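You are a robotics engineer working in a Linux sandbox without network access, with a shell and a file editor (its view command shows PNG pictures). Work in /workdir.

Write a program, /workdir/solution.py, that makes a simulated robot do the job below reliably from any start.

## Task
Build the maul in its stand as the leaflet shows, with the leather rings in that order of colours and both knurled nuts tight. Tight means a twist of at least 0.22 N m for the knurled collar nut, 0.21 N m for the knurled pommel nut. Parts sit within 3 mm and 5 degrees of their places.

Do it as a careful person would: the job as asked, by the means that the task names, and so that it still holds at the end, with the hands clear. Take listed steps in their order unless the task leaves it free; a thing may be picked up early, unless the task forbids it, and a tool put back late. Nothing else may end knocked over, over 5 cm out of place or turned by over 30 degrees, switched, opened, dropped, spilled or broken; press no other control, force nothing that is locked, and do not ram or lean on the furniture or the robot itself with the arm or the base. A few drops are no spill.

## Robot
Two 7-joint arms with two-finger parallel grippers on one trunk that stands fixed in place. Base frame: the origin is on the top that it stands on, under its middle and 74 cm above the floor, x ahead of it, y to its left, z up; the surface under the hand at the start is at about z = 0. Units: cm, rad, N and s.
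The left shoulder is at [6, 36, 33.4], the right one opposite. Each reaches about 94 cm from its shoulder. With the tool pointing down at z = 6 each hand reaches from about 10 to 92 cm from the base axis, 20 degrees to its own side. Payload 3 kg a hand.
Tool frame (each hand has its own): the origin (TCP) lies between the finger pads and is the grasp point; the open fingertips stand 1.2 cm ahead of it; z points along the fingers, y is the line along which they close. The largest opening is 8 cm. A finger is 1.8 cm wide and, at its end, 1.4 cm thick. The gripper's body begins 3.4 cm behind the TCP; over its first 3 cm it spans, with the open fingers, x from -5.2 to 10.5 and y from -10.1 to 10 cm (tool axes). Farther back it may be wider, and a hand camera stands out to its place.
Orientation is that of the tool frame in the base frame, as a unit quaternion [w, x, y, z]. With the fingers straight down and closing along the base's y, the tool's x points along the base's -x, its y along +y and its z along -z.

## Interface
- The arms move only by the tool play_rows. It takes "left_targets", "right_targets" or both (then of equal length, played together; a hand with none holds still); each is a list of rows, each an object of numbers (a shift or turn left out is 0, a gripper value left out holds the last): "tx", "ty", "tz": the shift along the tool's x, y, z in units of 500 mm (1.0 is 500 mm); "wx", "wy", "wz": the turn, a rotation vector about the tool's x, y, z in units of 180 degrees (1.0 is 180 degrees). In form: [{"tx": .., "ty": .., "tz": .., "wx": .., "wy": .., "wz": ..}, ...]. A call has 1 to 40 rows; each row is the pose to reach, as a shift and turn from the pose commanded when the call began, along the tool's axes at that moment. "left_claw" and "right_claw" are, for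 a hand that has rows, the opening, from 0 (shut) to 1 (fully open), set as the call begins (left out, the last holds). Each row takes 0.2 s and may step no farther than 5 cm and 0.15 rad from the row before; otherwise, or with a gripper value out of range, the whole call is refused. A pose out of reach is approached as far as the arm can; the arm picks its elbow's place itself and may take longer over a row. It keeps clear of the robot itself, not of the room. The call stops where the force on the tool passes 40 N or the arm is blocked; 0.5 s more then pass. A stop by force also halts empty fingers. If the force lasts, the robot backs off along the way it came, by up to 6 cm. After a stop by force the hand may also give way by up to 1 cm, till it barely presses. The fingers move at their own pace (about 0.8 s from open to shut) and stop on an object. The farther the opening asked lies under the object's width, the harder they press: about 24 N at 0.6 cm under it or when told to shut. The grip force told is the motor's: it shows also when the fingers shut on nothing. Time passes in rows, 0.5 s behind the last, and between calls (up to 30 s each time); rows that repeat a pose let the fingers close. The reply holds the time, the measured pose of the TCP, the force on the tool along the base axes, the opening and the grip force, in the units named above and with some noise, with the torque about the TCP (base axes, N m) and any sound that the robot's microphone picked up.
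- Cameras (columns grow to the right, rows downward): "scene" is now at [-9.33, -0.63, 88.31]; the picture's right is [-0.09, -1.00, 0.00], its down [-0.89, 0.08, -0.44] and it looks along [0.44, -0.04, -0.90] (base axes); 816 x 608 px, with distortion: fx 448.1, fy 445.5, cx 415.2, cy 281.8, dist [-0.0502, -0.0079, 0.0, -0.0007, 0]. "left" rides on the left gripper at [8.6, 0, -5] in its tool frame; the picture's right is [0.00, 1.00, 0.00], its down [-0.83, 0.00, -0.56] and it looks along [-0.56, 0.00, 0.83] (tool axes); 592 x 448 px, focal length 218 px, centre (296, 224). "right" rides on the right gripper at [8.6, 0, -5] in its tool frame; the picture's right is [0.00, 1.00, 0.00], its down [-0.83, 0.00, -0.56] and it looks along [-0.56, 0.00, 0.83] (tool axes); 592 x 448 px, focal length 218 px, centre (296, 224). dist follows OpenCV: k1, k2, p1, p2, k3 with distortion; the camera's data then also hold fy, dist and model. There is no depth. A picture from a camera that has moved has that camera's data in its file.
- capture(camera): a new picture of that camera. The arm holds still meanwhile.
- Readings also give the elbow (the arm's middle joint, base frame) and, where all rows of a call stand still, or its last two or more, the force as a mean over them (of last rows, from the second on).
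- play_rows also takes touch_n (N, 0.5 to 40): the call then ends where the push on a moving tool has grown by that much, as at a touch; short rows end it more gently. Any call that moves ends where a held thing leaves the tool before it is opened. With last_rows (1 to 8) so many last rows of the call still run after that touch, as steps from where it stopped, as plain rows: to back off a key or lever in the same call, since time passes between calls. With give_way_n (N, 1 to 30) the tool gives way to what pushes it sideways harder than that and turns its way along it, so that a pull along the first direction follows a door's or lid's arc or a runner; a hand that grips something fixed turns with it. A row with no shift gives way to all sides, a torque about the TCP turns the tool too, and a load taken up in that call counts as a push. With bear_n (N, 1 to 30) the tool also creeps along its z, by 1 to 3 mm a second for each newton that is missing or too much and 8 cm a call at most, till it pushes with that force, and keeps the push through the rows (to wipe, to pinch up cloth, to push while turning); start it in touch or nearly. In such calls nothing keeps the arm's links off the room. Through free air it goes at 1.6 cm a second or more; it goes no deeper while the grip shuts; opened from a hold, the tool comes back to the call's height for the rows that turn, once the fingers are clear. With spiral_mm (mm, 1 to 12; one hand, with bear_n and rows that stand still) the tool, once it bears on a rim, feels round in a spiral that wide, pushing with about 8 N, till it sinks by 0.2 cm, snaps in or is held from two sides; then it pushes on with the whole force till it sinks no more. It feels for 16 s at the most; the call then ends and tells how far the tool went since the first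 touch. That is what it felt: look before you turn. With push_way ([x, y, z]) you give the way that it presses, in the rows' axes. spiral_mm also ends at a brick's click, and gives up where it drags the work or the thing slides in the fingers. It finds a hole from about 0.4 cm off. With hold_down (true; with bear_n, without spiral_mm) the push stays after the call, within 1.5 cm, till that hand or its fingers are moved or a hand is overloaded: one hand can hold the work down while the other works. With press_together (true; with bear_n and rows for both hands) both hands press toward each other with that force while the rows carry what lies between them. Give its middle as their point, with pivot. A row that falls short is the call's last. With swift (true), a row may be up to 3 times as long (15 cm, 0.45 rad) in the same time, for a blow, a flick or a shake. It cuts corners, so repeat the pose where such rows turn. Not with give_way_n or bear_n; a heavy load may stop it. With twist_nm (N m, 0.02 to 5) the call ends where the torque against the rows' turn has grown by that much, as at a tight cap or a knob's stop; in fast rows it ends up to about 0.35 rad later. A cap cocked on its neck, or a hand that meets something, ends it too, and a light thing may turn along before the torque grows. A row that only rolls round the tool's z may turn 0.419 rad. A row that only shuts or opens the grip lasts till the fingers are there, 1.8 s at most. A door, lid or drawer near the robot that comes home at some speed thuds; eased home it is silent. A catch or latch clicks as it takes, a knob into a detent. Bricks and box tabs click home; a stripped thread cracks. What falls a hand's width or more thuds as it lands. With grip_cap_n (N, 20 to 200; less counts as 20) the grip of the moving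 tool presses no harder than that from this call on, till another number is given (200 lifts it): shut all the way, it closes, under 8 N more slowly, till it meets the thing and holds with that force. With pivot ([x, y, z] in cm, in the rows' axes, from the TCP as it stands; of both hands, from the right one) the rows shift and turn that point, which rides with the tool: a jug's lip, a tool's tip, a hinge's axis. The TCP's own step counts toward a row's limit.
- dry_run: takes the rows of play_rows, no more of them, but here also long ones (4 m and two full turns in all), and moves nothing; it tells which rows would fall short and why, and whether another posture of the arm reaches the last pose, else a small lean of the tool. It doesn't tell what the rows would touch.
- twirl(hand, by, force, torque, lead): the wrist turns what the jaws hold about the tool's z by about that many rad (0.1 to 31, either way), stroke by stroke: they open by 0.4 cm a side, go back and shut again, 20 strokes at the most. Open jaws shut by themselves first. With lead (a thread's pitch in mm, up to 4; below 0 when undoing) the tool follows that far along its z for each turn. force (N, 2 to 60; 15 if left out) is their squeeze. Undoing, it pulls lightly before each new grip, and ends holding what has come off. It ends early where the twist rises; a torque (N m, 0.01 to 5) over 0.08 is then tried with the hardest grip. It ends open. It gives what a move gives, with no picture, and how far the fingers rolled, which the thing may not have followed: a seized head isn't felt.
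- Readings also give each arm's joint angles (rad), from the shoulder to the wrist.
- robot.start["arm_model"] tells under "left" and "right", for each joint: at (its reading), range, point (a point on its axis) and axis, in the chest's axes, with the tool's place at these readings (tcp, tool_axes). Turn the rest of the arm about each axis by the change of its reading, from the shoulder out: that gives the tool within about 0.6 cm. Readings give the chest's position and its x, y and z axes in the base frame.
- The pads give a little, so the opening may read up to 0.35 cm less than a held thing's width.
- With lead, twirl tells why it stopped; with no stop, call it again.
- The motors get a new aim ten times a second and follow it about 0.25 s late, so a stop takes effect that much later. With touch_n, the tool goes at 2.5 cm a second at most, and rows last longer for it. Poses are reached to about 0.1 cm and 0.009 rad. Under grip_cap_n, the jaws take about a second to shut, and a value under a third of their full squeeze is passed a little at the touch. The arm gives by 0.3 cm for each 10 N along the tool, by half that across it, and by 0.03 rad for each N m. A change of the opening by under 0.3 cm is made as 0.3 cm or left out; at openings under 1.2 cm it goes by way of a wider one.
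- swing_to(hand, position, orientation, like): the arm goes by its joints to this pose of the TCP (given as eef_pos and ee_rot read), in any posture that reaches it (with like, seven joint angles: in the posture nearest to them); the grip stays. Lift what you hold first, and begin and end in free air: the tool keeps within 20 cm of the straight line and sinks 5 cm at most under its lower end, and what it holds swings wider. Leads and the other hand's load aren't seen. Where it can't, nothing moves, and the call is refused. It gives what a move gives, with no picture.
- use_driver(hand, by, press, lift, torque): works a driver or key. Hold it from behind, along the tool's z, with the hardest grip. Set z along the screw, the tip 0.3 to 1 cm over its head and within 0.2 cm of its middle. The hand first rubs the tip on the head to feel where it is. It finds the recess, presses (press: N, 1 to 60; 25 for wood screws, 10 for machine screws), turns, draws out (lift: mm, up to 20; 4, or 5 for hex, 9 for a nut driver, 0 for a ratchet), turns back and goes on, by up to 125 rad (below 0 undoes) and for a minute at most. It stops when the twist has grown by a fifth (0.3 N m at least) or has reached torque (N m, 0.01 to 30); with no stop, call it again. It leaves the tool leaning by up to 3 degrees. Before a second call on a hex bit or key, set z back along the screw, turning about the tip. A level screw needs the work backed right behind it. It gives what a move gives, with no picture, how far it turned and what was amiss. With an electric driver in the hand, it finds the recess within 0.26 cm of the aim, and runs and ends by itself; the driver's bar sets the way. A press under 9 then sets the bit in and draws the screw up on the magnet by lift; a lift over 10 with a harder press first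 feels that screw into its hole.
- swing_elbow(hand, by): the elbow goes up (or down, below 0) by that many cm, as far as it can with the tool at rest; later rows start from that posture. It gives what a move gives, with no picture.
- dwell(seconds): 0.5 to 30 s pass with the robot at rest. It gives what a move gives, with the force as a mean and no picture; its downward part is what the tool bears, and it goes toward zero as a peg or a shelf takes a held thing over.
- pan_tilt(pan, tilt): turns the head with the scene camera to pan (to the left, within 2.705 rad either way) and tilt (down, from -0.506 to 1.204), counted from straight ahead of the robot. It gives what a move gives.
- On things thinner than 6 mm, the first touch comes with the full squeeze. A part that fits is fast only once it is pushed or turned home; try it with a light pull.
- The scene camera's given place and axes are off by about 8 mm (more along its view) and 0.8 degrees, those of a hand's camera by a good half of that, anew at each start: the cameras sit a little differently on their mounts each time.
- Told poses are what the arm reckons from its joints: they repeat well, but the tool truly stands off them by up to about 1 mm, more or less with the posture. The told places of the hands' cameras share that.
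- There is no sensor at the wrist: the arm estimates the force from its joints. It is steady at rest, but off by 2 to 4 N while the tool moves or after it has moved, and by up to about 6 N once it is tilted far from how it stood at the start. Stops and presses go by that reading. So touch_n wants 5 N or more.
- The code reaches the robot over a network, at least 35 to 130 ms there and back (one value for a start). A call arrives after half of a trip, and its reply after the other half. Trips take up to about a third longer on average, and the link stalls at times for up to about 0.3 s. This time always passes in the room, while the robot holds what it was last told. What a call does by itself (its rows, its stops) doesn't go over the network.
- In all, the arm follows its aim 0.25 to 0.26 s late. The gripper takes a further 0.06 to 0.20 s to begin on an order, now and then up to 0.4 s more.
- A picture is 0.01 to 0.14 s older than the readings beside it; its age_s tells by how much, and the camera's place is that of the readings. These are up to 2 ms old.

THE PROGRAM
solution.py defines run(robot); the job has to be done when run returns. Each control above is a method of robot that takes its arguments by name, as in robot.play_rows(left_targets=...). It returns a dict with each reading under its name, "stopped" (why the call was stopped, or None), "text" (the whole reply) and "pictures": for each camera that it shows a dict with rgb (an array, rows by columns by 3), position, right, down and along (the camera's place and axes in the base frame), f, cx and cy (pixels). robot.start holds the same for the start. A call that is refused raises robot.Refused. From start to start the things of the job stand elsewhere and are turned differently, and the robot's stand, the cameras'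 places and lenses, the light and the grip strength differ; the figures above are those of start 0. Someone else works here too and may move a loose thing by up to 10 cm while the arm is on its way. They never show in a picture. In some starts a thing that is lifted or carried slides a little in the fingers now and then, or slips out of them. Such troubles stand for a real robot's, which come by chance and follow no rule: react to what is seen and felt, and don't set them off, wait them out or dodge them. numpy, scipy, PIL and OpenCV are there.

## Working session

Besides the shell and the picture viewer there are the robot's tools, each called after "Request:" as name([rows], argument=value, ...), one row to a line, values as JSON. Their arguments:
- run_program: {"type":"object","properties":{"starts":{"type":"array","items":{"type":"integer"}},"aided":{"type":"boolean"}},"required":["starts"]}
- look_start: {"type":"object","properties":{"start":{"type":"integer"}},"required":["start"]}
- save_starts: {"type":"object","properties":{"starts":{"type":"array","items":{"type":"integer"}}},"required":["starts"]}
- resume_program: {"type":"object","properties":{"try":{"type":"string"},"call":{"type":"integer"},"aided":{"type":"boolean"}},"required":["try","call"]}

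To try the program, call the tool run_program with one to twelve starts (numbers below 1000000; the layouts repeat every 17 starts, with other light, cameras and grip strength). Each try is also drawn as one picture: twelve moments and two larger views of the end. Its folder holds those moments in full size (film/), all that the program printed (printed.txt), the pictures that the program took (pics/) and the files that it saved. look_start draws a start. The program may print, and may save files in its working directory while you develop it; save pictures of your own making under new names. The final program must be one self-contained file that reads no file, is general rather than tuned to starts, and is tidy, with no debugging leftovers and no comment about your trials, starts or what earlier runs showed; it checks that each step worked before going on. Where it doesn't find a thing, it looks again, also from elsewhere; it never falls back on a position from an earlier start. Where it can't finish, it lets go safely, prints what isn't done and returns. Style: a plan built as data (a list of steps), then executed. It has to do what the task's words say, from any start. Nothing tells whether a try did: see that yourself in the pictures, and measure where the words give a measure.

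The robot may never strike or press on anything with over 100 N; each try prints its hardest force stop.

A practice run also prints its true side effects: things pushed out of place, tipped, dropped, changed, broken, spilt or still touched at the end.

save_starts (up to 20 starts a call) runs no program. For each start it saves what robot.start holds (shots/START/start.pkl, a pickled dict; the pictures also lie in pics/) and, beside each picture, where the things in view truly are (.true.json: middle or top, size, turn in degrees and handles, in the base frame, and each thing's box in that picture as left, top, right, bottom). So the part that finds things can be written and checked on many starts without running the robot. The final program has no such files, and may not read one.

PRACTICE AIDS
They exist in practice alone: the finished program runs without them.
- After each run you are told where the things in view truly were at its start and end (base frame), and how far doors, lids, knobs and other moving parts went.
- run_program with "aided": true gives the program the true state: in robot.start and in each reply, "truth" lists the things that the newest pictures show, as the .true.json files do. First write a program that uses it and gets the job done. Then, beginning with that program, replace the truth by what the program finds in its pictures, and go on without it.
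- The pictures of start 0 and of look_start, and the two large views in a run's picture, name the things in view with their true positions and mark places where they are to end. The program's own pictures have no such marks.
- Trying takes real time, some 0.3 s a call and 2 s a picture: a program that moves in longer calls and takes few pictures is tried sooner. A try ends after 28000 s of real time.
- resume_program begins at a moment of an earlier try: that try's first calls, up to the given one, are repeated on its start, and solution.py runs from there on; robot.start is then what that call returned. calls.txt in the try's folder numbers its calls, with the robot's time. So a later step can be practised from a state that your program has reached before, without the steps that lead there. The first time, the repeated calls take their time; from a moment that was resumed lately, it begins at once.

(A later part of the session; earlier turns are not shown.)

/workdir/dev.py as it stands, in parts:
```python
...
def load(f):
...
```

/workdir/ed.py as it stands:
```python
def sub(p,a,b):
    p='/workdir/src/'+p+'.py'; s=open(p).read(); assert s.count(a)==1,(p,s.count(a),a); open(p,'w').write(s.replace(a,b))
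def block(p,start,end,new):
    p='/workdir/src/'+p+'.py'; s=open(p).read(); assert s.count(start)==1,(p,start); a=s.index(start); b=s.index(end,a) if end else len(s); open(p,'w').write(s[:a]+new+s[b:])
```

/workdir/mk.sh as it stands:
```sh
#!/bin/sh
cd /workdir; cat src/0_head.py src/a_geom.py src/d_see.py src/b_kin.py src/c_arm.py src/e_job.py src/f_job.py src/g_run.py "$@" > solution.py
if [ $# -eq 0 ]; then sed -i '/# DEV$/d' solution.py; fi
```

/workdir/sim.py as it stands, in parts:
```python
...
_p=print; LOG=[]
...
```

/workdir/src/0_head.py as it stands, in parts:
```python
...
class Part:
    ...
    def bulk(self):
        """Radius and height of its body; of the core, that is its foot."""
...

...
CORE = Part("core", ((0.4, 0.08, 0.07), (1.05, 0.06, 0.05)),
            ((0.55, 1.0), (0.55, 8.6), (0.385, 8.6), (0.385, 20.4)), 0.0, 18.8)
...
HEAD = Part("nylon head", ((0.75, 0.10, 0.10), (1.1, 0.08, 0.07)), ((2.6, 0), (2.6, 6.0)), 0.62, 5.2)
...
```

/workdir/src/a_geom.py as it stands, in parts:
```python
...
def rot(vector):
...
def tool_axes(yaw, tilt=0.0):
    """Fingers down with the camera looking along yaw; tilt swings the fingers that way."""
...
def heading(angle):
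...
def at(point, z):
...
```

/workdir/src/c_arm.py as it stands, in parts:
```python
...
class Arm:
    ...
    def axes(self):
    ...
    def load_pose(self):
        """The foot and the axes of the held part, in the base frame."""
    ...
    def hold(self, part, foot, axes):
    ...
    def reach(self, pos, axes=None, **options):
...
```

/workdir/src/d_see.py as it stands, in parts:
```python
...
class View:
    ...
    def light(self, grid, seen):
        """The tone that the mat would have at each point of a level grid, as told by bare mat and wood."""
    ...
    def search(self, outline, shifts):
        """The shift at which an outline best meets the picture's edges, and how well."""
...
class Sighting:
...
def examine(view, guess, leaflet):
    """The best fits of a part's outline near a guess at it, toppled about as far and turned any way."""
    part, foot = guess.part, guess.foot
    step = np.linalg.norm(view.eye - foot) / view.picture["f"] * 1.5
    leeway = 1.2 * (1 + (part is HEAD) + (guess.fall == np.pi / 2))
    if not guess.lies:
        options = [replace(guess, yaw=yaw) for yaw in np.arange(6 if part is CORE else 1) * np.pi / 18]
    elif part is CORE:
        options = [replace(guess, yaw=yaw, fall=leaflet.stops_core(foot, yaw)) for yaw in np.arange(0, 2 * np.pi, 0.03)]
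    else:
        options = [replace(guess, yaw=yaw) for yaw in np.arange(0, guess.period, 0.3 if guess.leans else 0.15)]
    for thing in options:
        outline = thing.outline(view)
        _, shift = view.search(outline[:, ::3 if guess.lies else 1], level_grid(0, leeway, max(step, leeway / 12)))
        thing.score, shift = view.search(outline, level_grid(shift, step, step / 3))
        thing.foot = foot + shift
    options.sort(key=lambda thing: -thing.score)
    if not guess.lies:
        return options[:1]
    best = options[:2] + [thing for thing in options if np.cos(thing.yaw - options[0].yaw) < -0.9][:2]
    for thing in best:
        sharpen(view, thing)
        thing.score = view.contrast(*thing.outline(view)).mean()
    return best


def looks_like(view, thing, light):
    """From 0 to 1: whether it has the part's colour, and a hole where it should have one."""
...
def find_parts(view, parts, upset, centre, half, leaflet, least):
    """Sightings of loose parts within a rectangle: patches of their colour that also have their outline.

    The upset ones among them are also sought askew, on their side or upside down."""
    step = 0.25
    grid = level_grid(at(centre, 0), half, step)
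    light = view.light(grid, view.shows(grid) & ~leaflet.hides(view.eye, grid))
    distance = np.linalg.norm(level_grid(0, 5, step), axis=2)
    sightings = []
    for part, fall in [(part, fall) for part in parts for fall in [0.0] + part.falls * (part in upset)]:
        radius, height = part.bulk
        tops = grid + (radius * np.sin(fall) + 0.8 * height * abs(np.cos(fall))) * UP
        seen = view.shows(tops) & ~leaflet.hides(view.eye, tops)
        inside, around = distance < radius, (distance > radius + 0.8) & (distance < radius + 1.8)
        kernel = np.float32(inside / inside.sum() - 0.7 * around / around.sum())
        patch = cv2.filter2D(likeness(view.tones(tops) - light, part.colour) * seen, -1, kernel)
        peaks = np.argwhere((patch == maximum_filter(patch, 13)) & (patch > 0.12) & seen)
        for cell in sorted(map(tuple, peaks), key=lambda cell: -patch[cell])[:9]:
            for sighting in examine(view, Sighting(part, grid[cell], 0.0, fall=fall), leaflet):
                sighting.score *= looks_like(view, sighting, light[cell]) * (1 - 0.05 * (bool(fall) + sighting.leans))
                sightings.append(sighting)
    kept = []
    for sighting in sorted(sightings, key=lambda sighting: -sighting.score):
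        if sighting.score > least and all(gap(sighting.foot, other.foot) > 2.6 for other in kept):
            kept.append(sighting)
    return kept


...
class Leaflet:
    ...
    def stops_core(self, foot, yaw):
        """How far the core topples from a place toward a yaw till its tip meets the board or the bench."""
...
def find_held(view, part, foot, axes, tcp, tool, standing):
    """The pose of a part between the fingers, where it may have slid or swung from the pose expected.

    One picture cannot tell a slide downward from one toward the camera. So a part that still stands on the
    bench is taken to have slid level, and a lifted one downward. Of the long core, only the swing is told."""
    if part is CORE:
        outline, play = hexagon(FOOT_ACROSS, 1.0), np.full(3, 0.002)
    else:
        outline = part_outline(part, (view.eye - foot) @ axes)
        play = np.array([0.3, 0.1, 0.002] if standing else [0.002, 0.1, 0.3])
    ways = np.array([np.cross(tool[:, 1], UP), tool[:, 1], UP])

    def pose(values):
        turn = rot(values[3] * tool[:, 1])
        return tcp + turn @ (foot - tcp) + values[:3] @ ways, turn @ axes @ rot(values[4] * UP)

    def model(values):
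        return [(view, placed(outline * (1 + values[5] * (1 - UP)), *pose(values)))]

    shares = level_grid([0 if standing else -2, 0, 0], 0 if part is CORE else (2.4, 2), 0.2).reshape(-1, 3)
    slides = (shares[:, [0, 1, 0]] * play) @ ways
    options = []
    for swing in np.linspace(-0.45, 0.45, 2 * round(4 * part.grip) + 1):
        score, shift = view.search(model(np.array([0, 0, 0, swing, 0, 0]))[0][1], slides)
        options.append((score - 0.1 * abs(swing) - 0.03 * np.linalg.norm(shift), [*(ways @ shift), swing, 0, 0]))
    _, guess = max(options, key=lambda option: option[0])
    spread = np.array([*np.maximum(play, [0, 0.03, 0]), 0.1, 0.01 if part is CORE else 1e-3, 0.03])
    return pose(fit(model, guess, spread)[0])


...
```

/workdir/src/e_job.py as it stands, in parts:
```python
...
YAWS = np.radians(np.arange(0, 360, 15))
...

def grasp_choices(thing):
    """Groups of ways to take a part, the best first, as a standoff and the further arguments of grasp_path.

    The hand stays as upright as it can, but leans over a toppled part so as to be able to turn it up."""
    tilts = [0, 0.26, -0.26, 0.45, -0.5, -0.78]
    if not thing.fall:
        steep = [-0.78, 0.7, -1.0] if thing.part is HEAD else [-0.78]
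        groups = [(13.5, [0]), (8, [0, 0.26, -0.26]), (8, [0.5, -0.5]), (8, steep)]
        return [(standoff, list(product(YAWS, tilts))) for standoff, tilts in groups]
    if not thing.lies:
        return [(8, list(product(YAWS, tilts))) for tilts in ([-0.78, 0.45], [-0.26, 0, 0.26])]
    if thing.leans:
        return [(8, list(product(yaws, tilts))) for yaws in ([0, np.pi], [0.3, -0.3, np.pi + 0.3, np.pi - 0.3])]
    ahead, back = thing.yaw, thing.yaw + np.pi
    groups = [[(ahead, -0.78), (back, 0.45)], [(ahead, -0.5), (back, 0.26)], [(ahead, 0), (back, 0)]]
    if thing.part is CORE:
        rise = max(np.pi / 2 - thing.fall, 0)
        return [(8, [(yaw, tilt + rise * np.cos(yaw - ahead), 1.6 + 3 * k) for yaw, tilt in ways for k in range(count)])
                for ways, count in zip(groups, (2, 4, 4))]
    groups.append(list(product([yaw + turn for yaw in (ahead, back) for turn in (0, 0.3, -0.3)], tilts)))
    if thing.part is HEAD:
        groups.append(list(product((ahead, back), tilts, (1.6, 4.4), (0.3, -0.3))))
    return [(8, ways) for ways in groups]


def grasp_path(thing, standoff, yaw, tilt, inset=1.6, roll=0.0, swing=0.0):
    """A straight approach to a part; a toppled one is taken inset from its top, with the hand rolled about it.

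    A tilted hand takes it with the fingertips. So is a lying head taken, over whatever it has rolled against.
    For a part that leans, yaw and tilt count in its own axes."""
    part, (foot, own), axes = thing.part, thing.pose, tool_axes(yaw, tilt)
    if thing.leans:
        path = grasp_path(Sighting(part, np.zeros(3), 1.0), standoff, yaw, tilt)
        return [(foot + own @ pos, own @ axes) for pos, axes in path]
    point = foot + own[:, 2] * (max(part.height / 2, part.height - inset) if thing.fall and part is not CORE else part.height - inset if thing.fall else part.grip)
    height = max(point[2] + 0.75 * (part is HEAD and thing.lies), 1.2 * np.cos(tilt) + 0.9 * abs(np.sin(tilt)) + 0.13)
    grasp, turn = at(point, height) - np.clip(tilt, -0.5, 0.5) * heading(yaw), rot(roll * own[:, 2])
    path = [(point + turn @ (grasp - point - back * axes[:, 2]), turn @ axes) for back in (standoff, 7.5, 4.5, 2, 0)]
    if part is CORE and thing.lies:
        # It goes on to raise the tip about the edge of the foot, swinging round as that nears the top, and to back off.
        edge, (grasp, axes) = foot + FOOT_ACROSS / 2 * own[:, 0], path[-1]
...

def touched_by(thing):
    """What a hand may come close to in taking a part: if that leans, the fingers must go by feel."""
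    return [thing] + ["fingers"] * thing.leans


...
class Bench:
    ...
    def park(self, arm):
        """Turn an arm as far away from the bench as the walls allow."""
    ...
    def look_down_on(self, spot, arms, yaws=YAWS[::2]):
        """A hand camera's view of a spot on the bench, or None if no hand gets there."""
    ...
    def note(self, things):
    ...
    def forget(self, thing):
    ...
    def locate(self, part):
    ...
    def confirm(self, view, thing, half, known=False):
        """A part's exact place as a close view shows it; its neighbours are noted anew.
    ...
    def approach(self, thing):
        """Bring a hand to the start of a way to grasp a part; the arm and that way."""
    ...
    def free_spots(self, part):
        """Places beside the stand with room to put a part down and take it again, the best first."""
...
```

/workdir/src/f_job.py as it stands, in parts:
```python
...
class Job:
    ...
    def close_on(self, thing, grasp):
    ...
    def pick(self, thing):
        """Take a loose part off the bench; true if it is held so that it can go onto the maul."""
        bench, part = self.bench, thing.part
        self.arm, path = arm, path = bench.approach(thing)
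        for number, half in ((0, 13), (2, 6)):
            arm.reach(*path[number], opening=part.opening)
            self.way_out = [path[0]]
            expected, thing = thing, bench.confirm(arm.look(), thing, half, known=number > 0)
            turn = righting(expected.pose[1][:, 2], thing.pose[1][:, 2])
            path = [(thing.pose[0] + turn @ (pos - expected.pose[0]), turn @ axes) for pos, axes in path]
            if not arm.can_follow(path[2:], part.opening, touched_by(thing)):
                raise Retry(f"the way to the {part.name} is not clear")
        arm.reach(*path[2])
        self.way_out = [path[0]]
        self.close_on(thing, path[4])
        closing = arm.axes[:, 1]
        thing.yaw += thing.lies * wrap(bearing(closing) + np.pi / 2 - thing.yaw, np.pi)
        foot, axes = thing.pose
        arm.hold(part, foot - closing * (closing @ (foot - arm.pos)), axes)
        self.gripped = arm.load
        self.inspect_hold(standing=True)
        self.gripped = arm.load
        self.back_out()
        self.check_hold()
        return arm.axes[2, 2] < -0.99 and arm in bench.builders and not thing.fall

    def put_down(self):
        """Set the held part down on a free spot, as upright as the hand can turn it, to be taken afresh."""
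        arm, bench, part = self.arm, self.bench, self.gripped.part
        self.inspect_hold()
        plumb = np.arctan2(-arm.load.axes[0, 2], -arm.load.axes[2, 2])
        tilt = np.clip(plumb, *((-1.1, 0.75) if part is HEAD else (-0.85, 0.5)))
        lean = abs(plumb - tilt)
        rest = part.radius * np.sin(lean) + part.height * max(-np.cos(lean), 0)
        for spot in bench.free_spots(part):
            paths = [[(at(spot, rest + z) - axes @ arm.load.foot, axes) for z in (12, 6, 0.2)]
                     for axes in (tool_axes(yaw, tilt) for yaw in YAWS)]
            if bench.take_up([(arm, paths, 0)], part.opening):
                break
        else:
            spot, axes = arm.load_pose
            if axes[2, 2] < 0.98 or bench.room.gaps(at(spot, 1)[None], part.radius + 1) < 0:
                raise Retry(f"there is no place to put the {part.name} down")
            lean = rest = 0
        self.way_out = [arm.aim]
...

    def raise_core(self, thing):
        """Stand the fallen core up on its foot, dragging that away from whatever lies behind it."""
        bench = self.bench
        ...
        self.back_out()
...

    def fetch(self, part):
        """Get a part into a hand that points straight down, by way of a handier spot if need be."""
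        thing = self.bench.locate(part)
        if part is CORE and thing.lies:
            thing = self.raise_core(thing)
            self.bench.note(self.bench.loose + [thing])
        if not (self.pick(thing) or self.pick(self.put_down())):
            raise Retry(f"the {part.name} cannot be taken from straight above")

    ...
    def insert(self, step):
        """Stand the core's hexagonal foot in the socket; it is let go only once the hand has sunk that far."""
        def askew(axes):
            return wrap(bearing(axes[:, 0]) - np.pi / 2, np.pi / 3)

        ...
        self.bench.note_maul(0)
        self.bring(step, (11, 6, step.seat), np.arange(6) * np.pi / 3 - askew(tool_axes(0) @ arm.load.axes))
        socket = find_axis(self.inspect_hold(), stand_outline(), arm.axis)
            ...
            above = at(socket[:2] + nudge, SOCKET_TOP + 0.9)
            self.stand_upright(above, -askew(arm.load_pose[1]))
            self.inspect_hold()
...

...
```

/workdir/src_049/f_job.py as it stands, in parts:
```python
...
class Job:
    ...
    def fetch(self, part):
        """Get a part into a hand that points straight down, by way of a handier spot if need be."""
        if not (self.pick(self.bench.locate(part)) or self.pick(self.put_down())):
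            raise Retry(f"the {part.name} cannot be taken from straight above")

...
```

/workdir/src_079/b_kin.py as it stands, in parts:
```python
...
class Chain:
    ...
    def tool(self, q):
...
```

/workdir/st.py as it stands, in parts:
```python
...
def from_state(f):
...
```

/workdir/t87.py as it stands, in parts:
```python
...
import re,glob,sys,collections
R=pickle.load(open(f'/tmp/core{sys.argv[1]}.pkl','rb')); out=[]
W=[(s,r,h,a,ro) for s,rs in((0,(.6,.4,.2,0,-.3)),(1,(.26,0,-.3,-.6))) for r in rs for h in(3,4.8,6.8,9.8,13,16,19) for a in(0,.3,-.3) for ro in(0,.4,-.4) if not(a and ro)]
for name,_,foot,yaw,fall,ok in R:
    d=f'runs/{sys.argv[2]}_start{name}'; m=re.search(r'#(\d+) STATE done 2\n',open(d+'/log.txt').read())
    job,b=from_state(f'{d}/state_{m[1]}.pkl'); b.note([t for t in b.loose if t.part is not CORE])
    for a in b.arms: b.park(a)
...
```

```bash
cd /workdir && cat > e14.py <<'EOF'
from ed import *
block('e_job','def grasp_choices(thing):','def touched_by(','''def grasp_choices(thing):
    """Groups of ways to take a part, the best first, as a standoff and the further arguments of grasp_path.

    The hand stays as upright as it can, but leans over a toppled part so as to be able to turn it up."""
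    tilts = [0, 0.26, -0.26, 0.45, -0.5, -0.78]
    if not thing.fall:
        steep = [-0.78, 0.7, -1.0] if thing.part is HEAD else [-0.78]
        groups = [(13.5, [0]), (8, [0, 0.26, -0.26]), (8, [0.5, -0.5]), (8, steep)]
        return [(standoff, list(product(YAWS, tilts))) for standoff, tilts in groups]
    if not thing.lies:
        return [(8, list(product(YAWS, tilts))) for tilts in ([-0.78, 0.45], [-0.26, 0, 0.26])]
    ahead, back = np.array([0, np.pi]) + (0 if thing.leans else thing.yaw)
    if thing.leans:
        groups = [list(product((ahead, back), tilts))]
    elif thing.part is CORE:
        # It is taken near its point of balance. The last ways serve only to lay it down somewhere handier.
        rise = np.pi / 2 - thing.fall
        turning = [(ahead, rise - 0.6, 6.8), (back, 0.26 - rise, 6.8), (back, 0.26 - rise, 4.8)]
        steeper = [(ahead, rise - 0.6, 9.8), *product([back], (0.26 - rise, -rise), (6.8, 9.8))]
        laying = [*product([ahead], rise + np.array([-0.3, 0, 0.3]), (3.2, 4.8, 6.8, 9.8)),
                  *product([back], -rise - np.array([0.3, 0.6]), (3.2, 4.8, 6.8, 9.8))]
        return [(8, ways) for ways in (turning, steeper, askew(turning + steeper), laying, askew(laying))]
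    else:
        groups = [[(ahead, -0.78), (back, 0.45)], [(ahead, -0.5), (back, 0.26)], [(ahead, 0), (back, 0)]]
    every = list(product((ahead, back), tilts))
    groups.append(every + askew(every))
    if thing.part is HEAD and not thing.leans:
        groups.append(list(product((ahead, back), tilts, (4.4, 1.6), (0.3, -0.3))))
    return [(8, ways) for ways in groups]


def askew(ways):
    return [(yaw + turn, *rest) for yaw, *rest in ways for turn in (0.3, -0.3)]


def grasp_path(thing, standoff, yaw, tilt, along=None, roll=0.0):
    """A straight approach to a part; a toppled one is taken so far along its axis, with the hand rolled about that.

    A tilted hand takes it with the fingertips. So is a lying head taken, over whatever it has rolled against.
    For a part that leans, yaw and tilt count in its own axes."""
    part, (foot, own), axes = thing.part, thing.pose, tool_axes(yaw, tilt)
    if thing.leans:
        path = grasp_path(Sighting(part, np.zeros(3), 1.0), standoff, yaw, tilt)
        return [(foot + own @ pos, own @ axes) for pos, axes in path]
    point = foot + own[:, 2] * (along or (max(part.height / 2, part.height - 1.6) if thing.fall else part.grip))
    height = max(point[2] + 0.75 * (part is HEAD and thing.lies), 1.2 * np.cos(tilt) + 0.9 * abs(np.sin(tilt)) + 0.13)
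    grasp, turn = at(point, height) - np.clip(tilt, -0.5, 0.5) * heading(yaw), rot(roll * own[:, 2])
    return [(point + turn @ (grasp - point - back * axes[:, 2]), turn @ axes) for back in (standoff, 7.5, 4.5, 2, 0)]


''')
block('f_job','    def raise_core(self, thing):','    def fetch(self, part):','')
sub('f_job','''        thing = self.bench.locate(part)
        if part is CORE and thing.lies:
            thing = self.raise_core(thing)
            self.bench.note(self.bench.loose + [thing])
        if not (self.pick(thing) or self.pick(self.put_down())):
''','''        if not (self.pick(self.bench.locate(part)) or self.pick(self.put_down())):
''')
sub('f_job','''        bench, part = self.bench, thing.part
        self.arm, path = arm, path = bench.approach(thing)
        for number, half in ((0, 13), (2, 6)):
''','''        bench, part, close_looks = self.bench, thing.part, [(0, 13), (2, 6)]
        if part is CORE and thing.lies:
            view, close_looks = bench.look_down_on(thing.foot + 4 * heading(thing.yaw), bench.hands), []
            thing = bench.confirm(view, thing, 8) if view else thing
        self.arm, path = arm, path = bench.approach(thing)
        for number, half in close_looks:
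''')
sub('f_job','''        arm.reach(*path[2])
        self.way_out = [path[0]]
        self.close_on(thing, path[4])
        closing''','''        arm.reach(*path[2], opening=part.opening)
        self.way_out = [path[0]]
        self.close_on(thing, path[4])
        closing''')
sub('f_job','''        """Set the held part down on a free spot, as upright as the hand can turn it, to be taken afresh."""
''','''        """Set the held part down on a free spot, as upright as the hand can turn it, to be taken afresh.

        A core that cannot be stood up is laid flat."""
''')
sub('f_job','''        tilt = np.clip(plumb, *((-1.1, 0.75) if part is HEAD else (-0.85, 0.5)))
        lean = abs(plumb - tilt)
        rest = part.radius * np.sin(lean) + part.height * max(-np.cos(lean), 0)
        for spot in bench.free_spots(part):
            paths = [[(at(spot, rest + z) - axes @ arm.load.foot, axes) for z in (12, 6, 0.2)]
''','''        tilt = np.clip(plumb, *{CORE: (-1.7, 1.1), HEAD: (-1.1, 0.75)}.get(part, (-0.85, 0.5)))
        if part is CORE and tilt != plumb:
            tilt = plumb - np.sign(plumb) * np.pi / 2
        lean = abs(plumb - tilt)
        rest = part.bulk[0] * np.sin(lean) + part.height * max(-np.cos(lean), 0)
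        clear = max(12, part.height + 3 - np.linalg.norm(arm.load.foot))
        for spot in bench.free_spots(part):
            paths = [[(at(spot, rest + z) - axes @ arm.load.foot, axes) for z in (clear, 6, 0.2)]
''')
sub('f_job','''        def askew(axes):''','''        def misfit(axes):''')
sub('f_job','''- askew(tool_axes(0)''','''- misfit(tool_axes(0)''')
sub('f_job','''-askew(arm.load_pose[1])''','''-misfit(arm.load_pose[1])''')
sub('d_see','''Of the long core, only the swing is told."""
    if part is CORE:
''','''Of the long core, only the swing is told,
    and only while its foot hangs below the hand."""
    if part is CORE and axes[:, 2] @ tool[:, 2] > -0.7:
        return foot, axes
    if part is CORE:
''')
EOF
python e14.py; sh mk.sh; awk 'length>120' src/*.py; cat > t89.py <<'EOF'
"""offline: grasp a fallen core and put it down (kinematics only)"""
from st import *
from builtins import print as _p
import re,glob,sys,collections,time
R=pickle.load(open(f'/tmp/core{sys.argv[1]}.pkl','rb')); c=collections.Counter()
for name,_,foot,yaw,fall,ok in R[::2]:
    d=f'runs/{sys.argv[2]}_start{name}'; m=re.search(r'#(\d+) STATE done 2\n',open(d+'/log.txt').read())
    job,b=from_state(f'{d}/state_{m[1]}.pkl'); b.note([t for t in b.loose if t.part is not CORE])
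    for a in b.arms: b.park(a)
    th=Sighting(CORE,at(foot,0),1,yaw,b.leaflet.stops_core(at(foot,0),yaw)); b.note(b.loose+[th]); t=time.time()
    job.inspect_hold=lambda standing=False:None; job.check_hold=lambda:None; job.lower=lambda target,lowest,*a,**k:(job.arm.reach(at(target,lowest+1.3)-job.arm.axes@job.arm.load.foot),lowest+1.3)[1]
    try:
        job.arm,path=arm,path=b.approach(th); arm.reach(*path[4]); b.forget(th); arm.hold(CORE,*th.pose); job.gripped=arm.load; arm.reach(*path[0])
        plumb=np.arctan2(-arm.load.axes[0,2],-arm.load.axes[2,2]); h=np.linalg.norm(arm.load.foot)
        r=job.put_down(); r='stood' if -1.7<plumb<1.1 else 'laid'
    except Retry as e: r=str(e)[:30]; plumb=h=0
    c[r]+=1
    if r!='stood' or time.time()-t>15: _p(name,foot,yaw,round(th.fall,2),r,round(plumb,2),round(h,1),round(time.time()-t),flush=True)
_p(c)
EOF
(timeout 560 python t89.py 1 075 > /tmp/a.txt 2>&1 &  timeout 560 python t89.py 2 057 > /tmp/b.txt 2>&1; wait); cat /tmp/a.txt /tmp/b.txt | cut -c1-170
```

```text
Traceback (most recent call last):
  File "/workdir/t89.py", line 13, in <module>
    job.arm,path=arm,path=b.approach(th); arm.reach(*path[4]); b.forget(th); arm.hold(CORE,*th.pose); job.gripped=arm.load; arm.reach(*path[0])
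                          ~~~~~~~~~~^^^^
  File "<string>", line 27, in app
  File "<string>", line 311, in approach
  File "<string>", line 70, in touched_by
TypeError: can't multiply sequence by non-int of type 'numpy.bool'
Traceback (most recent call last):
  File "/workdir/t89.py", line 13, in <module>
    job.arm,path=arm,path=b.approach(th); arm.reach(*path[4]); b.forget(th); arm.hold(CORE,*th.pose); job.gripped=arm.load; arm.reach(*path[0])
                          ~~~~~~~~~~^^^^
  File "<string>", line 27, in app
  File "<string>", line 311, in approach
  File "<string>", line 70, in touched_by
TypeError: can't multiply sequence by non-int of type 'numpy.bool'
```

```bash
cd /workdir && python - <<'EOF'
from ed import *
sub('e_job','''    return [thing] + ["fingers"] * thing.leans''','''    return [thing, "fingers"] if thing.leans else [thing]''')
sub('d_see','''(1 - 0.05 * (bool(fall) + sighting.leans))''','''(0.9 if sighting.leans else 0.95 if fall else 1)''')
sub('d_see','''    leeway = 1.2 * (1 + (part is HEAD) + (guess.fall == np.pi / 2))
''','''    leeway = (2.4 if part is HEAD else 1.2) + 1.2 * (guess.fall == np.pi / 2)
''')
EOF
sh mk.sh; awk 'length>120' src/*.py
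(timeout 560 python t89.py 1 075 > /tmp/a.txt 2>&1 &  timeout 560 python t89.py 2 057 > /tmp/b.txt 2>&1; wait); cat /tmp/a.txt /tmp/b.txt | cut -c1-170
```

```text
                sighting.score *= looks_like(view, sighting, light[cell]) * (0.9 if sighting.leans else 0.95 if fall else 1)
411 [ 47. -21.] 1.2 1.27 no hand can get at the core 0 0 3
411 [48. 13.] 3.7 1.64 laid 1.27 3.6 2
418 [23. 21.] 1.7 1.64 laid -2.17 2.7 9
Counter({'stood': 27, 'laid': 2, 'no hand can get at the core': 1})
206 [26. 33.] 3.9 1.64 no hand can get at the core 0 0 2
210 [ 44. -18.] 6.1 1.64 laid 1.57 3.3 2
212 [41. 34.] 1.7 1.64 laid 1.87 4.6 2
218 [43. 24.] -0.7 0.84 laid 1.25 2.9 3
220 [30. 42.] 0.3 1.48 no hand can get at the core 0 0 2
Counter({'stood': 25, 'laid': 3, 'no hand can get at the core': 2})
```

```bash
cd /workdir && python - <<'EOF'
from ed import *
sub('d_see','''                sighting.score *= looks_like(view, sighting, light[cell]) * (0.9 if sighting.leans else 0.95 if fall else 1)
''','''                likely = 0.9 if sighting.leans else 0.95 if fall else 1
                sighting.score *= likely * looks_like(view, sighting, light[cell])
''')
EOF
awk 'length>120' src/*.py; sh mk.sh devrun.py drop.py; python -c "import solution"
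```

```text
(no output)
```

Request:
run_program(starts=[0,1,2,3,4,6,7,9,10,12,14,16], aided=true)

```text
start 0: the program ran to its end; ended at 2237 s after 833 calls; force stops 0; side effects: maul washer was dropped, not set down; maul pommel was dropped, not set down; maul collar was dropped, not set down; picture: runs/081_start0/film.png
truly, at the start (base frame, cm): maul core middle [30.3, 16.9, 10.2], turned 70.0 degrees; wide brass washer middle [44.1, -8.5, 0.4], turned 63.0 degrees; nylon head middle [38.2, 22.6, 3.0], turned -61.0 degrees; black leather ring middle [14.9, -12.7, 0.5], turned 159.0 degrees; cream leather ring middle [24.5, 0.2, 0.5], turned 126.0 degrees; brown leather ring middle [26.0, 10.8, 0.5], turned 7.0 degrees; brown leather ring middle [19.3, -28.4, 0.5], turned 69.0 degrees; red leather ring middle [23.0, -15.9, 0.5], turned 45.0 degrees; brown leather ring middle [44.2, -22.1, 0.5], turned 121.0 degrees; brown leather ring middle [52.0, -22.7, 0.5], turned 121.0 degrees; cream leather ring middle [31.1, -23.6, 0.5], turned -59.0 degrees; black leather ring middle [42.9, -33.8, 0.5], turned -157.0 degrees; butt plate middle [17.6, 13.6, 0.4], turned 105.0 degrees; knurled collar nut middle [35.1, -7.6, 0.8], turned 37.0 degrees; knurled pommel nut middle [43.4, 10.4, 1.1], turned 75.0 degrees; maul leaflet middle [60.4, 4.5, 13.3], turned -90.0 degrees
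truly, at the end (base frame, cm): 
#220 the core is not where it was seen; trying again
#254 no core is to be seen; trying again
calls 833

start 1: the program ran to its end; ended at 1447 s after 754 calls; force stops 0; side effects: maul pommel was dropped, not set down; maul washer was dropped, not set down; maul collar was dropped, not set down; picture: runs/081_start1/film.png
truly, at the start (base frame, cm): maul core middle [59.9, 31.3, 10.2], turned -16.0 degrees; wide brass washer middle [42.9, 25.7, 0.4], turned 9.0 degrees; nylon head middle [14.1, 20.8, 3.0], turned 160.0 degrees; black leather ring middle [26.9, 2.3, 0.5], turned 98.0 degrees; cream leather ring middle [27.4, 31.3, 0.5], turned -12.0 degrees; brown leather ring middle [31.0, -24.6, 0.5], turned 38.0 degrees; brown leather ring middle [26.9, -13.1, 0.5], turned 7.0 degrees; red leather ring middle [9.8, -21.8, 0.5], turned 72.0 degrees; brown leather ring middle [44.0, 0.7, 0.5], turned -72.0 degrees; brown leather ring middle [36.7, -7.0, 0.5], turned 100.0 degrees; cream leather ring middle [16.4, 7.3, 0.5], turned 80.0 degrees; black leather ring middle [41.2, -23.3, 0.5], turned 101.0 degrees; butt plate middle [28.1, 15.9, 0.4], turned 44.0 degrees; knurled collar nut middle [29.4, 24.6, 0.8], turned 118.0 degrees; knurled pommel nut middle [34.8, 16.3, 1.1], turned -174.0 degrees; maul leaflet middle [61.0, -0.6, 13.3], turned -92.0 degrees
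truly, at the end (base frame, cm): maul core middle [36.0, 4.5, 11.4], turned 150.0 degrees; wide brass washer middle [42.9, 24.7, 0.4], turned -15.0 degrees; nylon head middle [39.2, 13.9, 2.5], turned 118.0 degrees; black leather ring middle [26.2, 1.5, 0.5], turned 94.0 degrees; cream leather ring middle [27.3, 31.2, 0.5], turned -10.0 degrees; brown leather ring middle [31.0, -24.6, 0.5], turned 38.0 degrees; brown leather ring middle [25.4, -15.0, 0.5], turned 48.0 degrees; red leather ring middle [35.0, -7.9, 0.5], turned -72.0 degrees; brown leather ring middle [44.5, 1.8, 0.5], turned -67.0 degrees; brown leather ring middle [29.3, -6.6, 0.5], turned -44.0 degrees; cream leather ring middle [16.4, 7.3, 0.5], turned 80.0 degrees; black leather ring middle [41.7, -22.4, 0.5], turned 105.0 degrees; butt plate middle [18.8, 0.7, 0.4], turned 73.0 degrees; knurled collar nut middle [18.9, -7.6, 0.8], turned 157.0 degrees; knurled pommel nut middle [35.0, -15.3, 1.1], turned 97.0 degrees
calls 754

start 2: the program ran to its end; ended at 2018 s after 1009 calls; force stops 0; side effects: maul pommel on the floor; maul head was dropped, not set down; maul pommel was dropped, not set down; maul collar was dropped, not set down; maul washer was dropped, not set down; picture: runs/081_start2/film.png
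truly, at the start (base frame, cm): maul core middle [26.7, 39.9, 10.2], turned -15.0 degrees; wide brass washer middle [25.5, -0.1, 0.4], turned -118.0 degrees; nylon head middle [30.5, 21.6, 3.0], turned -114.0 degrees; black leather ring middle [40.4, 25.9, 0.5], turned 13.0 degrees; cream leather ring middle [29.1, -17.4, 0.5], turned -88.0 degrees; brown leather ring middle [12.0, -13.7, 0.5], turned 45.0 degrees; brown leather ring middle [17.6, -3.1, 0.5], turned -153.0 degrees; red leather ring middle [40.4, 0.4, 0.5], turned 32.0 degrees; brown leather ring middle [43.1, -15.3, 0.5], turned 157.0 degrees; brown leather ring middle [39.5, 13.1, 0.5], turned -128.0 degrees; cream leather ring middle [22.4, 7.1, 0.5], turned 166.0 degrees; black leather ring middle [29.1, -29.6, 0.5], turned 63.0 degrees; butt plate middle [34.1, 42.2, 0.4], turned -151.0 degrees; knurled collar nut middle [16.3, 23.3, 0.8], turned 23.0 degrees; knurled pommel nut middle [20.7, 16.3, 1.1], turned 161.0 degrees; maul leaflet middle [54.5, 11.6, 13.3], turned -89.0 degrees
truly, at the end (base frame, cm): maul core middle [31.0, 9.5, 11.4], turned 30.0 degrees; wide brass washer middle [38.0, 29.5, 0.4], turned 141.0 degrees; nylon head middle [34.0, -6.4, 3.0], turned -152.0 degrees; black leather ring middle [30.5, 38.7, 0.5], turned 54.0 degrees; cream leather ring middle [29.1, -17.4, 0.5], turned -88.0 degrees; brown leather ring middle [12.0, -13.7, 0.5], turned 45.0 degrees; brown leather ring middle [17.6, -3.1, 0.5], turned -153.0 degrees; red leather ring middle [43.8, 11.4, 1.5], turned 51.0 degrees; brown leather ring middle [43.1, -15.3, 0.5], turned 157.0 degrees; brown leather ring middle [43.2, 10.9, 0.5], turned -122.0 degrees; cream leather ring middle [22.4, 7.1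, 0.5], turned 166.0 degrees; black leather ring middle [29.1, -29.6, 0.5], turned 63.0 degrees; butt plate middle [38.0, 21.6, 0.4], turned 151.0 degrees; knurled collar nut middle [25.9, -6.4, 0.8], turned 42.0 degrees
calls 1009

start 3: the program ran to its end; ended at 3335 s after 1032 calls; force stops 0; side effects: maul pommel on the floor; maul head was dropped, not set down; maul washer was dropped, not set down; maul collar was dropped, not set down; picture: runs/081_start3/film.png
truly, at the start (base frame, cm): maul core middle [48.0, 28.2, 10.2], turned -66.0 degrees; wide brass washer middle [43.1, 8.9, 0.4], turned -110.0 degrees; nylon head middle [16.0, 22.0, 3.0], turned -4.0 degrees; black leather ring middle [43.3, -4.4, 0.5], turned 80.0 degrees; cream leather ring middle [27.8, -10.2, 0.5], turned -105.0 degrees; brown leather ring middle [43.2, -21.6, 0.5], turned 3.0 degrees; brown leather ring middle [31.1, -33.7, 0.5], turned 71.0 degrees; red leather ring middle [12.2, -8.8, 0.5], turned 14.0 degrees; brown leather ring middle [24.9, -3.8, 0.5], turned 69.0 degrees; brown leather ring middle [15.6, 4.4, 0.5], turned -171.0 degrees; cream leather ring middle [28.1, 5.1, 0.5], turned 71.0 degrees; black leather ring middle [42.3, 2.7, 0.5], turned 180.0 degrees; butt plate middle [19.2, 10.7, 0.4], turned -65.0 degrees; knurled collar nut middle [32.9, 16.0, 0.8], turned 140.0 degrees; knurled pommel nut middle [37.3, 22.5, 1.1], turned 149.0 degrees; maul leaflet middle [59.4, -2.8, 13.3], turned -93.0 degrees
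truly, at the end (base frame, cm): maul core middle [36.0, 4.5, 11.4], turned 31.0 degrees; wide brass washer middle [43.0, 16.5, 0.4], turned -119.0 degrees; nylon head middle [8.5, 0.9, 2.6], turned -149.0 degrees; black leather ring middle [43.3, -4.4, 0.5], turned 80.0 degrees; cream leather ring middle [27.8, -10.2, 0.5], turned -105.0 degrees; brown leather ring middle [43.2, -21.6, 0.5], turned 3.0 degrees; brown leather ring middle [31.1, -33.7, 0.5], turned 71.0 degrees; red leather ring middle [46.2, 5.4, 0.5], turned -50.0 degrees; brown leather ring middle [24.9, -3.8, 0.5], turned 69.0 degrees; brown leather ring middle [15.6, 4.4, 0.5], turned -171.0 degrees; cream leather ring middle [28.4, 7.6, 0.5], turned 83.0 degrees; black leather ring middle [31.7, -16.2, 0.5], turned -154.0 degrees; butt plate middle [47.1, -6.7, 0.4], turned 39.0 degrees; knurled collar nut middle [50.8, 8.4, 1.6], turned -94.0 degrees
calls 1032

start 4: the program ran to its end; ended at 3452 s after 1185 calls; force stops 0; side effects: maul collar was dropped, not set down; maul washer was dropped, not set down; maul head was dropped, not set down; maul pommel was dropped, not set down; picture: runs/081_start4/film.png
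truly, at the start (base frame, cm): maul core middle [37.3, 19.5, 10.2], turned -43.0 degrees; wide brass washer middle [27.7, -14.3, 0.4], turned -155.0 degrees; nylon head middle [24.0, 28.9, 3.0], turned -92.0 degrees; black leather ring middle [42.9, 0.9, 0.5], turned 95.0 degrees; cream leather ring middle [17.6, -16.7, 0.5], turned -14.0 degrees; brown leather ring middle [36.1, -10.3, 0.5], turned -82.0 degrees; brown leather ring middle [37.0, -3.5, 0.5], turned 8.0 degrees; red leather ring middle [24.6, 0.2, 0.5], turned -109.0 degrees; brown leather ring middle [34.6, -20.5, 0.5], turned 169.0 degrees; brown leather ring middle [36.3, -33.2, 0.5], turned -179.0 degrees; cream leather ring middle [45.0, -9.0, 0.5], turned 25.0 degrees; black leather ring middle [40.3, -27.8, 0.5], turned 176.0 degrees; butt plate middle [45.5, 29.2, 0.4], turned 20.0 degrees; knurled collar nut middle [23.3, 13.5, 0.8], turned -74.0 degrees; knurled pommel nut middle [39.4, 30.4, 1.1], turned -118.0 degrees; maul leaflet middle [59.0, -5.0, 13.3], turned -89.0 degrees
truly, at the end (base frame, cm): maul core middle [16.3, 0.4, 1.1], turned 132.0 degrees; wide brass washer middle [27.0, -7.5, 0.4], turned -119.0 degrees; nylon head middle [39.1, 16.5, 3.0], turned -40.0 degrees; black leather ring middle [43.0, -19.6, 0.5], turned 110.0 degrees; cream leather ring middle [17.6, -16.7, 0.5], turned -14.0 degrees; brown leather ring middle [36.1, -10.3, 0.5], turned -82.0 degrees; brown leather ring middle [31.0, 16.5, 0.5], turned 99.0 degrees; red leather ring middle [43.1, 32.4, 0.5], turned -90.0 degrees; brown leather ring middle [34.6, -20.5, 0.5], turned 169.0 degrees; brown leather ring middle [36.3, -33.2, 0.5], turned -179.0 degrees; cream leather ring middle [45.0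, -9.0, 0.5], turned 25.0 degrees; black leather ring middle [40.3, -27.8, 0.5], turned 176.0 degrees; butt plate middle [49.8, 15.4, 0.4], turned 83.0 degrees; knurled collar nut middle [41.0, 8.0, 1.4], turned -77.0 degrees; knurled pommel nut middle [43.2, 24.3, 1.1], turned 21.0 degrees
calls 1185

start 6: the program ran to its end; ended at 3692 s after 884 calls; force stops 0; side effects: maul ring5 on the floor; maul head was dropped, not set down; maul washer was dropped, not set down; maul collar was dropped, not set down; picture: runs/081_start6/film.png
truly, at the start (base frame, cm): maul core middle [23.0, 22.8, 10.2], turned -40.0 degrees; wide brass washer middle [45.6, 26.1, 0.4], turned 154.0 degrees; nylon head middle [32.8, 20.1, 3.0], turned 11.0 degrees; black leather ring middle [35.2, -18.9, 0.5], turned 141.0 degrees; cream leather ring middle [57.5, -22.1, 0.5], turned -121.0 degrees; brown leather ring middle [46.4, 3.8, 0.5], turned -151.0 degrees; brown leather ring middle [26.3, 7.0, 0.5], turned 178.0 degrees; red leather ring middle [40.1, 14.4, 0.5], turned -32.0 degrees; brown leather ring middle [18.0, 8.1, 0.5], turned -177.0 degrees; brown leather ring middle [27.6, -5.9, 0.5], turned 92.0 degrees; cream leather ring middle [27.7, 1.0, 0.5], turned 81.0 degrees; black leather ring middle [40.3, -9.7, 0.5], turned -67.0 degrees; butt plate middle [46.7, 13.9, 0.4], turned -46.0 degrees; knurled collar nut middle [24.9, -15.6, 0.8], turned -125.0 degrees; knurled pommel nut middle [22.0, 15.5, 1.1], turned 79.0 degrees; maul leaflet middle [61.5, 5.7, 13.3], turned -91.0 degrees
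truly, at the end (base frame, cm): 
calls 884

start 7: the program ran to its end; ended at 2495 s after 957 calls; force stops 0; side effects: maul pommel on the floor; picture: runs/081_start7/film.png
truly, at the start (base frame, cm): maul core middle [38.1, 32.3, 10.2], turned -179.0 degrees; wide brass washer middle [43.7, 3.0, 0.4], turned -160.0 degrees; nylon head middle [31.9, 23.4, 3.0], turned 40.0 degrees; black leather ring middle [23.6, 13.4, 0.5], turned 14.0 degrees; cream leather ring middle [19.2, 21.5, 0.5], turned 10.0 degrees; brown leather ring middle [56.8, -28.5, 0.5], turned -153.0 degrees; brown leather ring middle [35.0, -6.7, 0.5], turned -113.0 degrees; red leather ring middle [26.5, 5.8, 0.5], turned -19.0 degrees; brown leather ring middle [26.4, -4.4, 0.5], turned -171.0 degrees; brown leather ring middle [43.2, -8.6, 0.5], turned -16.0 degrees; cream leather ring middle [23.1, -18.8, 0.5], turned -20.0 degrees; black leather ring middle [36.8, -21.7, 0.5], turned -62.0 degrees; butt plate middle [43.9, 39.0, 0.4], turned -118.0 degrees; knurled collar nut middle [43.7, 25.5, 0.8], turned -91.0 degrees; knurled pommel nut middle [46.9, 32.4, 1.1], turned -121.0 degrees; maul leaflet middle [59.5, 7.0, 13.3], turned -91.0 degrees
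truly, at the end (base frame, cm): 
#246 the core has slipped out of the fingers; trying again
calls 950

start 9: the program ran to its end; ended at 3572 s after 1142 calls; force stops 0; side effects: none; picture: runs/081_start9/film.png
truly, at the start (base frame, cm): maul core middle [34.9, 22.8, 10.2], turned 114.0 degrees; wide brass washer middle [17.6, 24.8, 0.4], turned -93.0 degrees; nylon head middle [22.4, 38.4, 3.0], turned -94.0 degrees; black leather ring middle [30.2, 15.8, 0.5], turned 97.0 degrees; cream leather ring middle [13.5, -13.6, 0.5], turned 42.0 degrees; brown leather ring middle [20.3, -15.7, 0.5], turned -29.0 degrees; brown leather ring middle [26.3, -23.4, 0.5], turned 67.0 degrees; red leather ring middle [14.2, 8.8, 0.5], turned 50.0 degrees; brown leather ring middle [-1.1, -16.6, 0.5], turned 7.0 degrees; brown leather ring middle [36.0, -12.6, 0.5], turned 82.0 degrees; cream leather ring middle [17.2, 0.8, 0.5], turned 111.0 degrees; black leather ring middle [28.6, -6.8, 0.5], turned -80.0 degrees; butt plate middle [39.5, 32.4, 0.4], turned 141.0 degrees; knurled collar nut middle [26.3, 25.2, 0.8], turned -86.0 degrees; knurled pommel nut middle [24.3, 20.0, 1.1], turned 78.0 degrees; maul leaflet middle [50.4, 4.5, 13.3], turned -90.0 degrees
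truly, at the end (base frame, cm): maul core middle [26.0, 4.5, 11.4], turned -150.0 degrees; wide brass washer middle [28.2, -6.8, 0.4], turned -42.0 degrees; nylon head middle [2.5, -9.0, 2.6], turned -40.0 degrees; black leather ring middle [30.2, 15.8, 0.5], turned 97.0 degrees; cream leather ring middle [-1.3, -6.6, 0.5], turned 114.0 degrees; brown leather ring middle [17.6, -25.7, 0.5], turned -32.0 degrees; brown leather ring middle [26.3, -23.4, 0.5], turned 67.0 degrees; red leather ring middle [32.5, 6.0, 0.5], turned -17.0 degrees; brown leather ring middle [-1.1, -16.6, 0.5], turned 7.0 degrees; brown leather ring middle [35.9, -12.8, 0.5], turned 83.0 degrees; cream leather ring middle [17.2, 0.8, 0.5], turned 111.0 degrees; black leather ring middle [35.4, -23.0, 0.5], turned 143.0 degrees; butt plate middle [21.7, 0.0, 1.2], turned -114.0 degrees; knurled collar nut middle [40.8, -3.6, 1.9], turned 128.0 degrees; knurled pommel nut middle [8.8, -26.7, 1.4], turned -98.0 degrees
calls 1141

start 10: the program ran to its end; ended at 2381 s after 877 calls; force stops 0; side effects: type gap0 tipped; type gap0 was pushed out of place; maul head was dropped, not set down; maul collar was dropped, not set down; maul washer was dropped, not set down; picture: runs/081_start10/film.png
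truly, at the start (base frame, cm): maul core middle [43.9, 28.8, 10.2], turned 56.0 degrees; wide brass washer middle [34.9, -13.8, 0.4], turned -29.0 degrees; nylon head middle [13.8, 25.7, 3.0], turned -164.0 degrees; black leather ring middle [11.7, -7.1, 0.5], turned 30.0 degrees; cream leather ring middle [34.2, 12.7, 0.5], turned -151.0 degrees; brown leather ring middle [22.9, -1.0, 0.5], turned -46.0 degrees; brown leather ring middle [45.2, 2.1, 0.5], turned -146.0 degrees; red leather ring middle [46.8, -32.2, 0.5], turned 86.0 degrees; brown leather ring middle [38.8, -20.7, 0.5], turned -13.0 degrees; brown leather ring middle [25.5, -30.2, 0.5], turned -27.0 degrees; cream leather ring middle [32.8, -34.9, 0.5], turned -156.0 degrees; black leather ring middle [38.2, -6.3, 0.5], turned 139.0 degrees; butt plate middle [19.2, 15.3, 0.4], turned -31.0 degrees; knurled collar nut middle [33.9, 18.9, 0.8], turned -15.0 degrees; knurled pommel nut middle [27.1, 8.4, 1.1], turned -103.0 degrees; maul leaflet middle [60.6, -1.0, 13.3], turned -93.0 degrees
truly, at the end (base frame, cm): 
calls 876

start 12: the program ran to its end; ended at 2537 s after 452 calls; force stops 0; side effects: maul core is still touched; picture: runs/081_start12/film.png
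truly, at the start (base frame, cm): maul core middle [34.5, 27.0, 10.2], turned -167.0 degrees; wide brass washer middle [27.3, 11.7, 0.4], turned -77.0 degrees; nylon head middle [39.2, 45.7, 3.0], turned -146.0 degrees; black leather ring middle [22.3, 24.4, 0.5], turned -170.0 degrees; cream leather ring middle [17.6, 7.7, 0.5], turned -69.0 degrees; brown leather ring middle [44.8, 13.7, 0.5], turned -34.0 degrees; brown leather ring middle [42.1, -22.7, 0.5], turned 68.0 degrees; red leather ring middle [35.6, -18.3, 0.5], turned 147.0 degrees; brown leather ring middle [44.0, 25.5, 0.5], turned -79.0 degrees; brown leather ring middle [34.8, 3.3, 0.5], turned -111.0 degrees; cream leather ring middle [22.9, -10.9, 0.5], turned 32.0 degrees; black leather ring middle [38.6, -6.4, 0.5], turned 171.0 degrees; butt plate middle [28.5, 4.0, 0.4], turned 137.0 degrees; knurled collar nut middle [28.3, 19.1, 0.8], turned 168.0 degrees; maul leaflet middle [58.8, 18.1, 13.3], turned -90.0 degrees; blank spacer middle [35.0, -33.5, 1.1], turned -90.0 degrees
truly, at the end (base frame, cm): maul core middle [26.3, 75.5, 8.2], turned 145.0 degrees; wide brass washer middle [27.3, 11.7, 0.4], turned -77.0 degrees; nylon head middle [39.2, 45.7, 3.0], turned -146.0 degrees; black leather ring middle [22.3, 24.4, 0.5], turned -170.0 degrees; cream leather ring middle [17.6, 7.7, 0.5], turned -69.0 degrees; brown leather ring middle [44.8, 13.7, 0.5], turned -34.0 degrees; brown leather ring middle [42.1, -22.7, 0.5], turned 68.0 degrees; red leather ring middle [35.6, -18.3, 0.5], turned 147.0 degrees; brown leather ring middle [44.0, 25.5, 0.5], turned -79.0 degrees; brown leather ring middle [34.8, 3.3, 0.5], turned -111.0 degrees; cream leather ring middle [22.9, -10.9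, 0.5], turned 32.0 degrees; black leather ring middle [38.6, -6.4, 0.5], turned 171.0 degrees; butt plate middle [28.5, 4.0, 0.4], turned 137.0 degrees; knurled collar nut middle [28.3, 19.1, 0.8], turned 168.0 degrees; knurled pommel nut middle [19.1, 32.8, 1.1], turned 130.0 degrees
#439 the core has not met the bench; trying again
#445 the core has not met the bench; trying again
#451 the core has not met the bench; trying again
calls 451

start 14: the program ran to its end; ended at 3010 s after 1007 calls; force stops 0; side effects: maul washer was dropped, not set down; maul head was dropped, not set down; maul collar was dropped, not set down; maul pommel was dropped, not set down; picture: runs/081_start14/film.png
truly, at the start (base frame, cm): maul core middle [23.8, 37.4, 10.2], turned 91.0 degrees; wide brass washer middle [40.2, -9.0, 0.4], turned -29.0 degrees; nylon head middle [25.2, 24.6, 3.0], turned -99.0 degrees; black leather ring middle [50.6, -19.0, 0.5], turned 123.0 degrees; cream leather ring middle [13.0, 15.6, 0.5], turned 136.0 degrees; brown leather ring middle [27.2, -12.5, 0.5], turned 123.0 degrees; brown leather ring middle [20.3, -4.1, 0.5], turned 14.0 degrees; red leather ring middle [9.3, 2.2, 0.5], turned -147.0 degrees; brown leather ring middle [20.6, 12.8, 0.5], turned -115.0 degrees; brown leather ring middle [35.6, -2.2, 0.5], turned -164.0 degrees; cream leather ring middle [35.1, -19.0, 0.5], turned 80.0 degrees; black leather ring middle [16.2, -14.2, 0.5], turned 106.0 degrees; butt plate middle [35.8, 37.5, 0.4], turned -129.0 degrees; knurled collar nut middle [36.9, 29.4, 0.8], turned 134.0 degrees; knurled pommel nut middle [37.7, 3.3, 1.1], turned -87.0 degrees; maul leaflet middle [55.5, 6.9, 13.3], turned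 -88.0 degrees
truly, at the end (base frame, cm): maul core middle [28.2, 19.3, 1.1], turned 110.0 degrees; wide brass washer middle [37.9, -10.5, 0.4], turned 15.0 degrees; nylon head middle [36.5, 17.8, 2.6], turned -97.0 degrees; black leather ring middle [50.6, -19.0, 0.5], turned 123.0 degrees; cream leather ring middle [13.0, 15.6, 0.5], turned 136.0 degrees; brown leather ring middle [27.2, -12.5, 0.5], turned 123.0 degrees; brown leather ring middle [20.3, -4.1, 0.5], turned 14.0 degrees; red leather ring middle [14.1, 1.6, 0.5], turned -117.0 degrees; brown leather ring middle [20.6, 12.8, 0.5], turned -115.0 degrees; brown leather ring middle [34.9, -2.4, 0.5], turned -163.0 degrees; cream leather ring middle [35.1, -19.0, 0.5], turned 80.0 degrees; black leather ring middle [16.2, -14.2, 0.5], turned 106.0 degrees; butt plate middle [36.4, 6.1, 0.4], turned 82.0 degrees; knurled collar nut middle [30.0, -6.5, 0.8], turned -19.0 degrees; knurled pommel nut middle [22.1, 1.7, 1.1], turned 50.0 degrees
calls 1003

start 16: the program ran to its end; ended at 3267 s after 1106 calls; force stops 0; side effects: maul washer was dropped, not set down; maul collar was dropped, not set down; maul head was dropped, not set down; maul pommel was dropped, not set down; picture: runs/081_start16/film.png
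truly, at the start (base frame, cm): maul core middle [25.0, 52.8, 10.2], turned -45.0 degrees; wide brass washer middle [35.3, 70.4, 0.4], turned 66.0 degrees; nylon head middle [10.7, 63.7, 3.0], turned -74.0 degrees; black leather ring middle [39.4, 23.4, 0.5], turned 54.0 degrees; cream leather ring middle [37.9, 6.4, 0.5], turned 169.0 degrees; brown leather ring middle [27.2, 39.6, 0.5], turned -50.0 degrees; brown leather ring middle [41.9, 17.0, 0.5], turned -24.0 degrees; red leather ring middle [18.8, 48.1, 0.5], turned 73.0 degrees; brown leather ring middle [41.7, 50.8, 0.5], turned -127.0 degrees; brown leather ring middle [30.5, 28.3, 0.5], turned -105.0 degrees; cream leather ring middle [57.6, 14.8, 0.5], turned -126.0 degrees; black leather ring middle [13.6, 19.4, 0.5], turned 3.0 degrees; butt plate middle [38.5, 60.5, 0.4], turned 2.0 degrees; knurled collar nut middle [39.4, 32.7, 0.8], turned -146.0 degrees; knurled pommel nut middle [42.8, 70.7, 1.1], turned 150.0 degrees; letter m type middle [43.0, -9.5, 1.3], turned -90.0 degrees
truly, at the end (base frame, cm): 
calls 979
```

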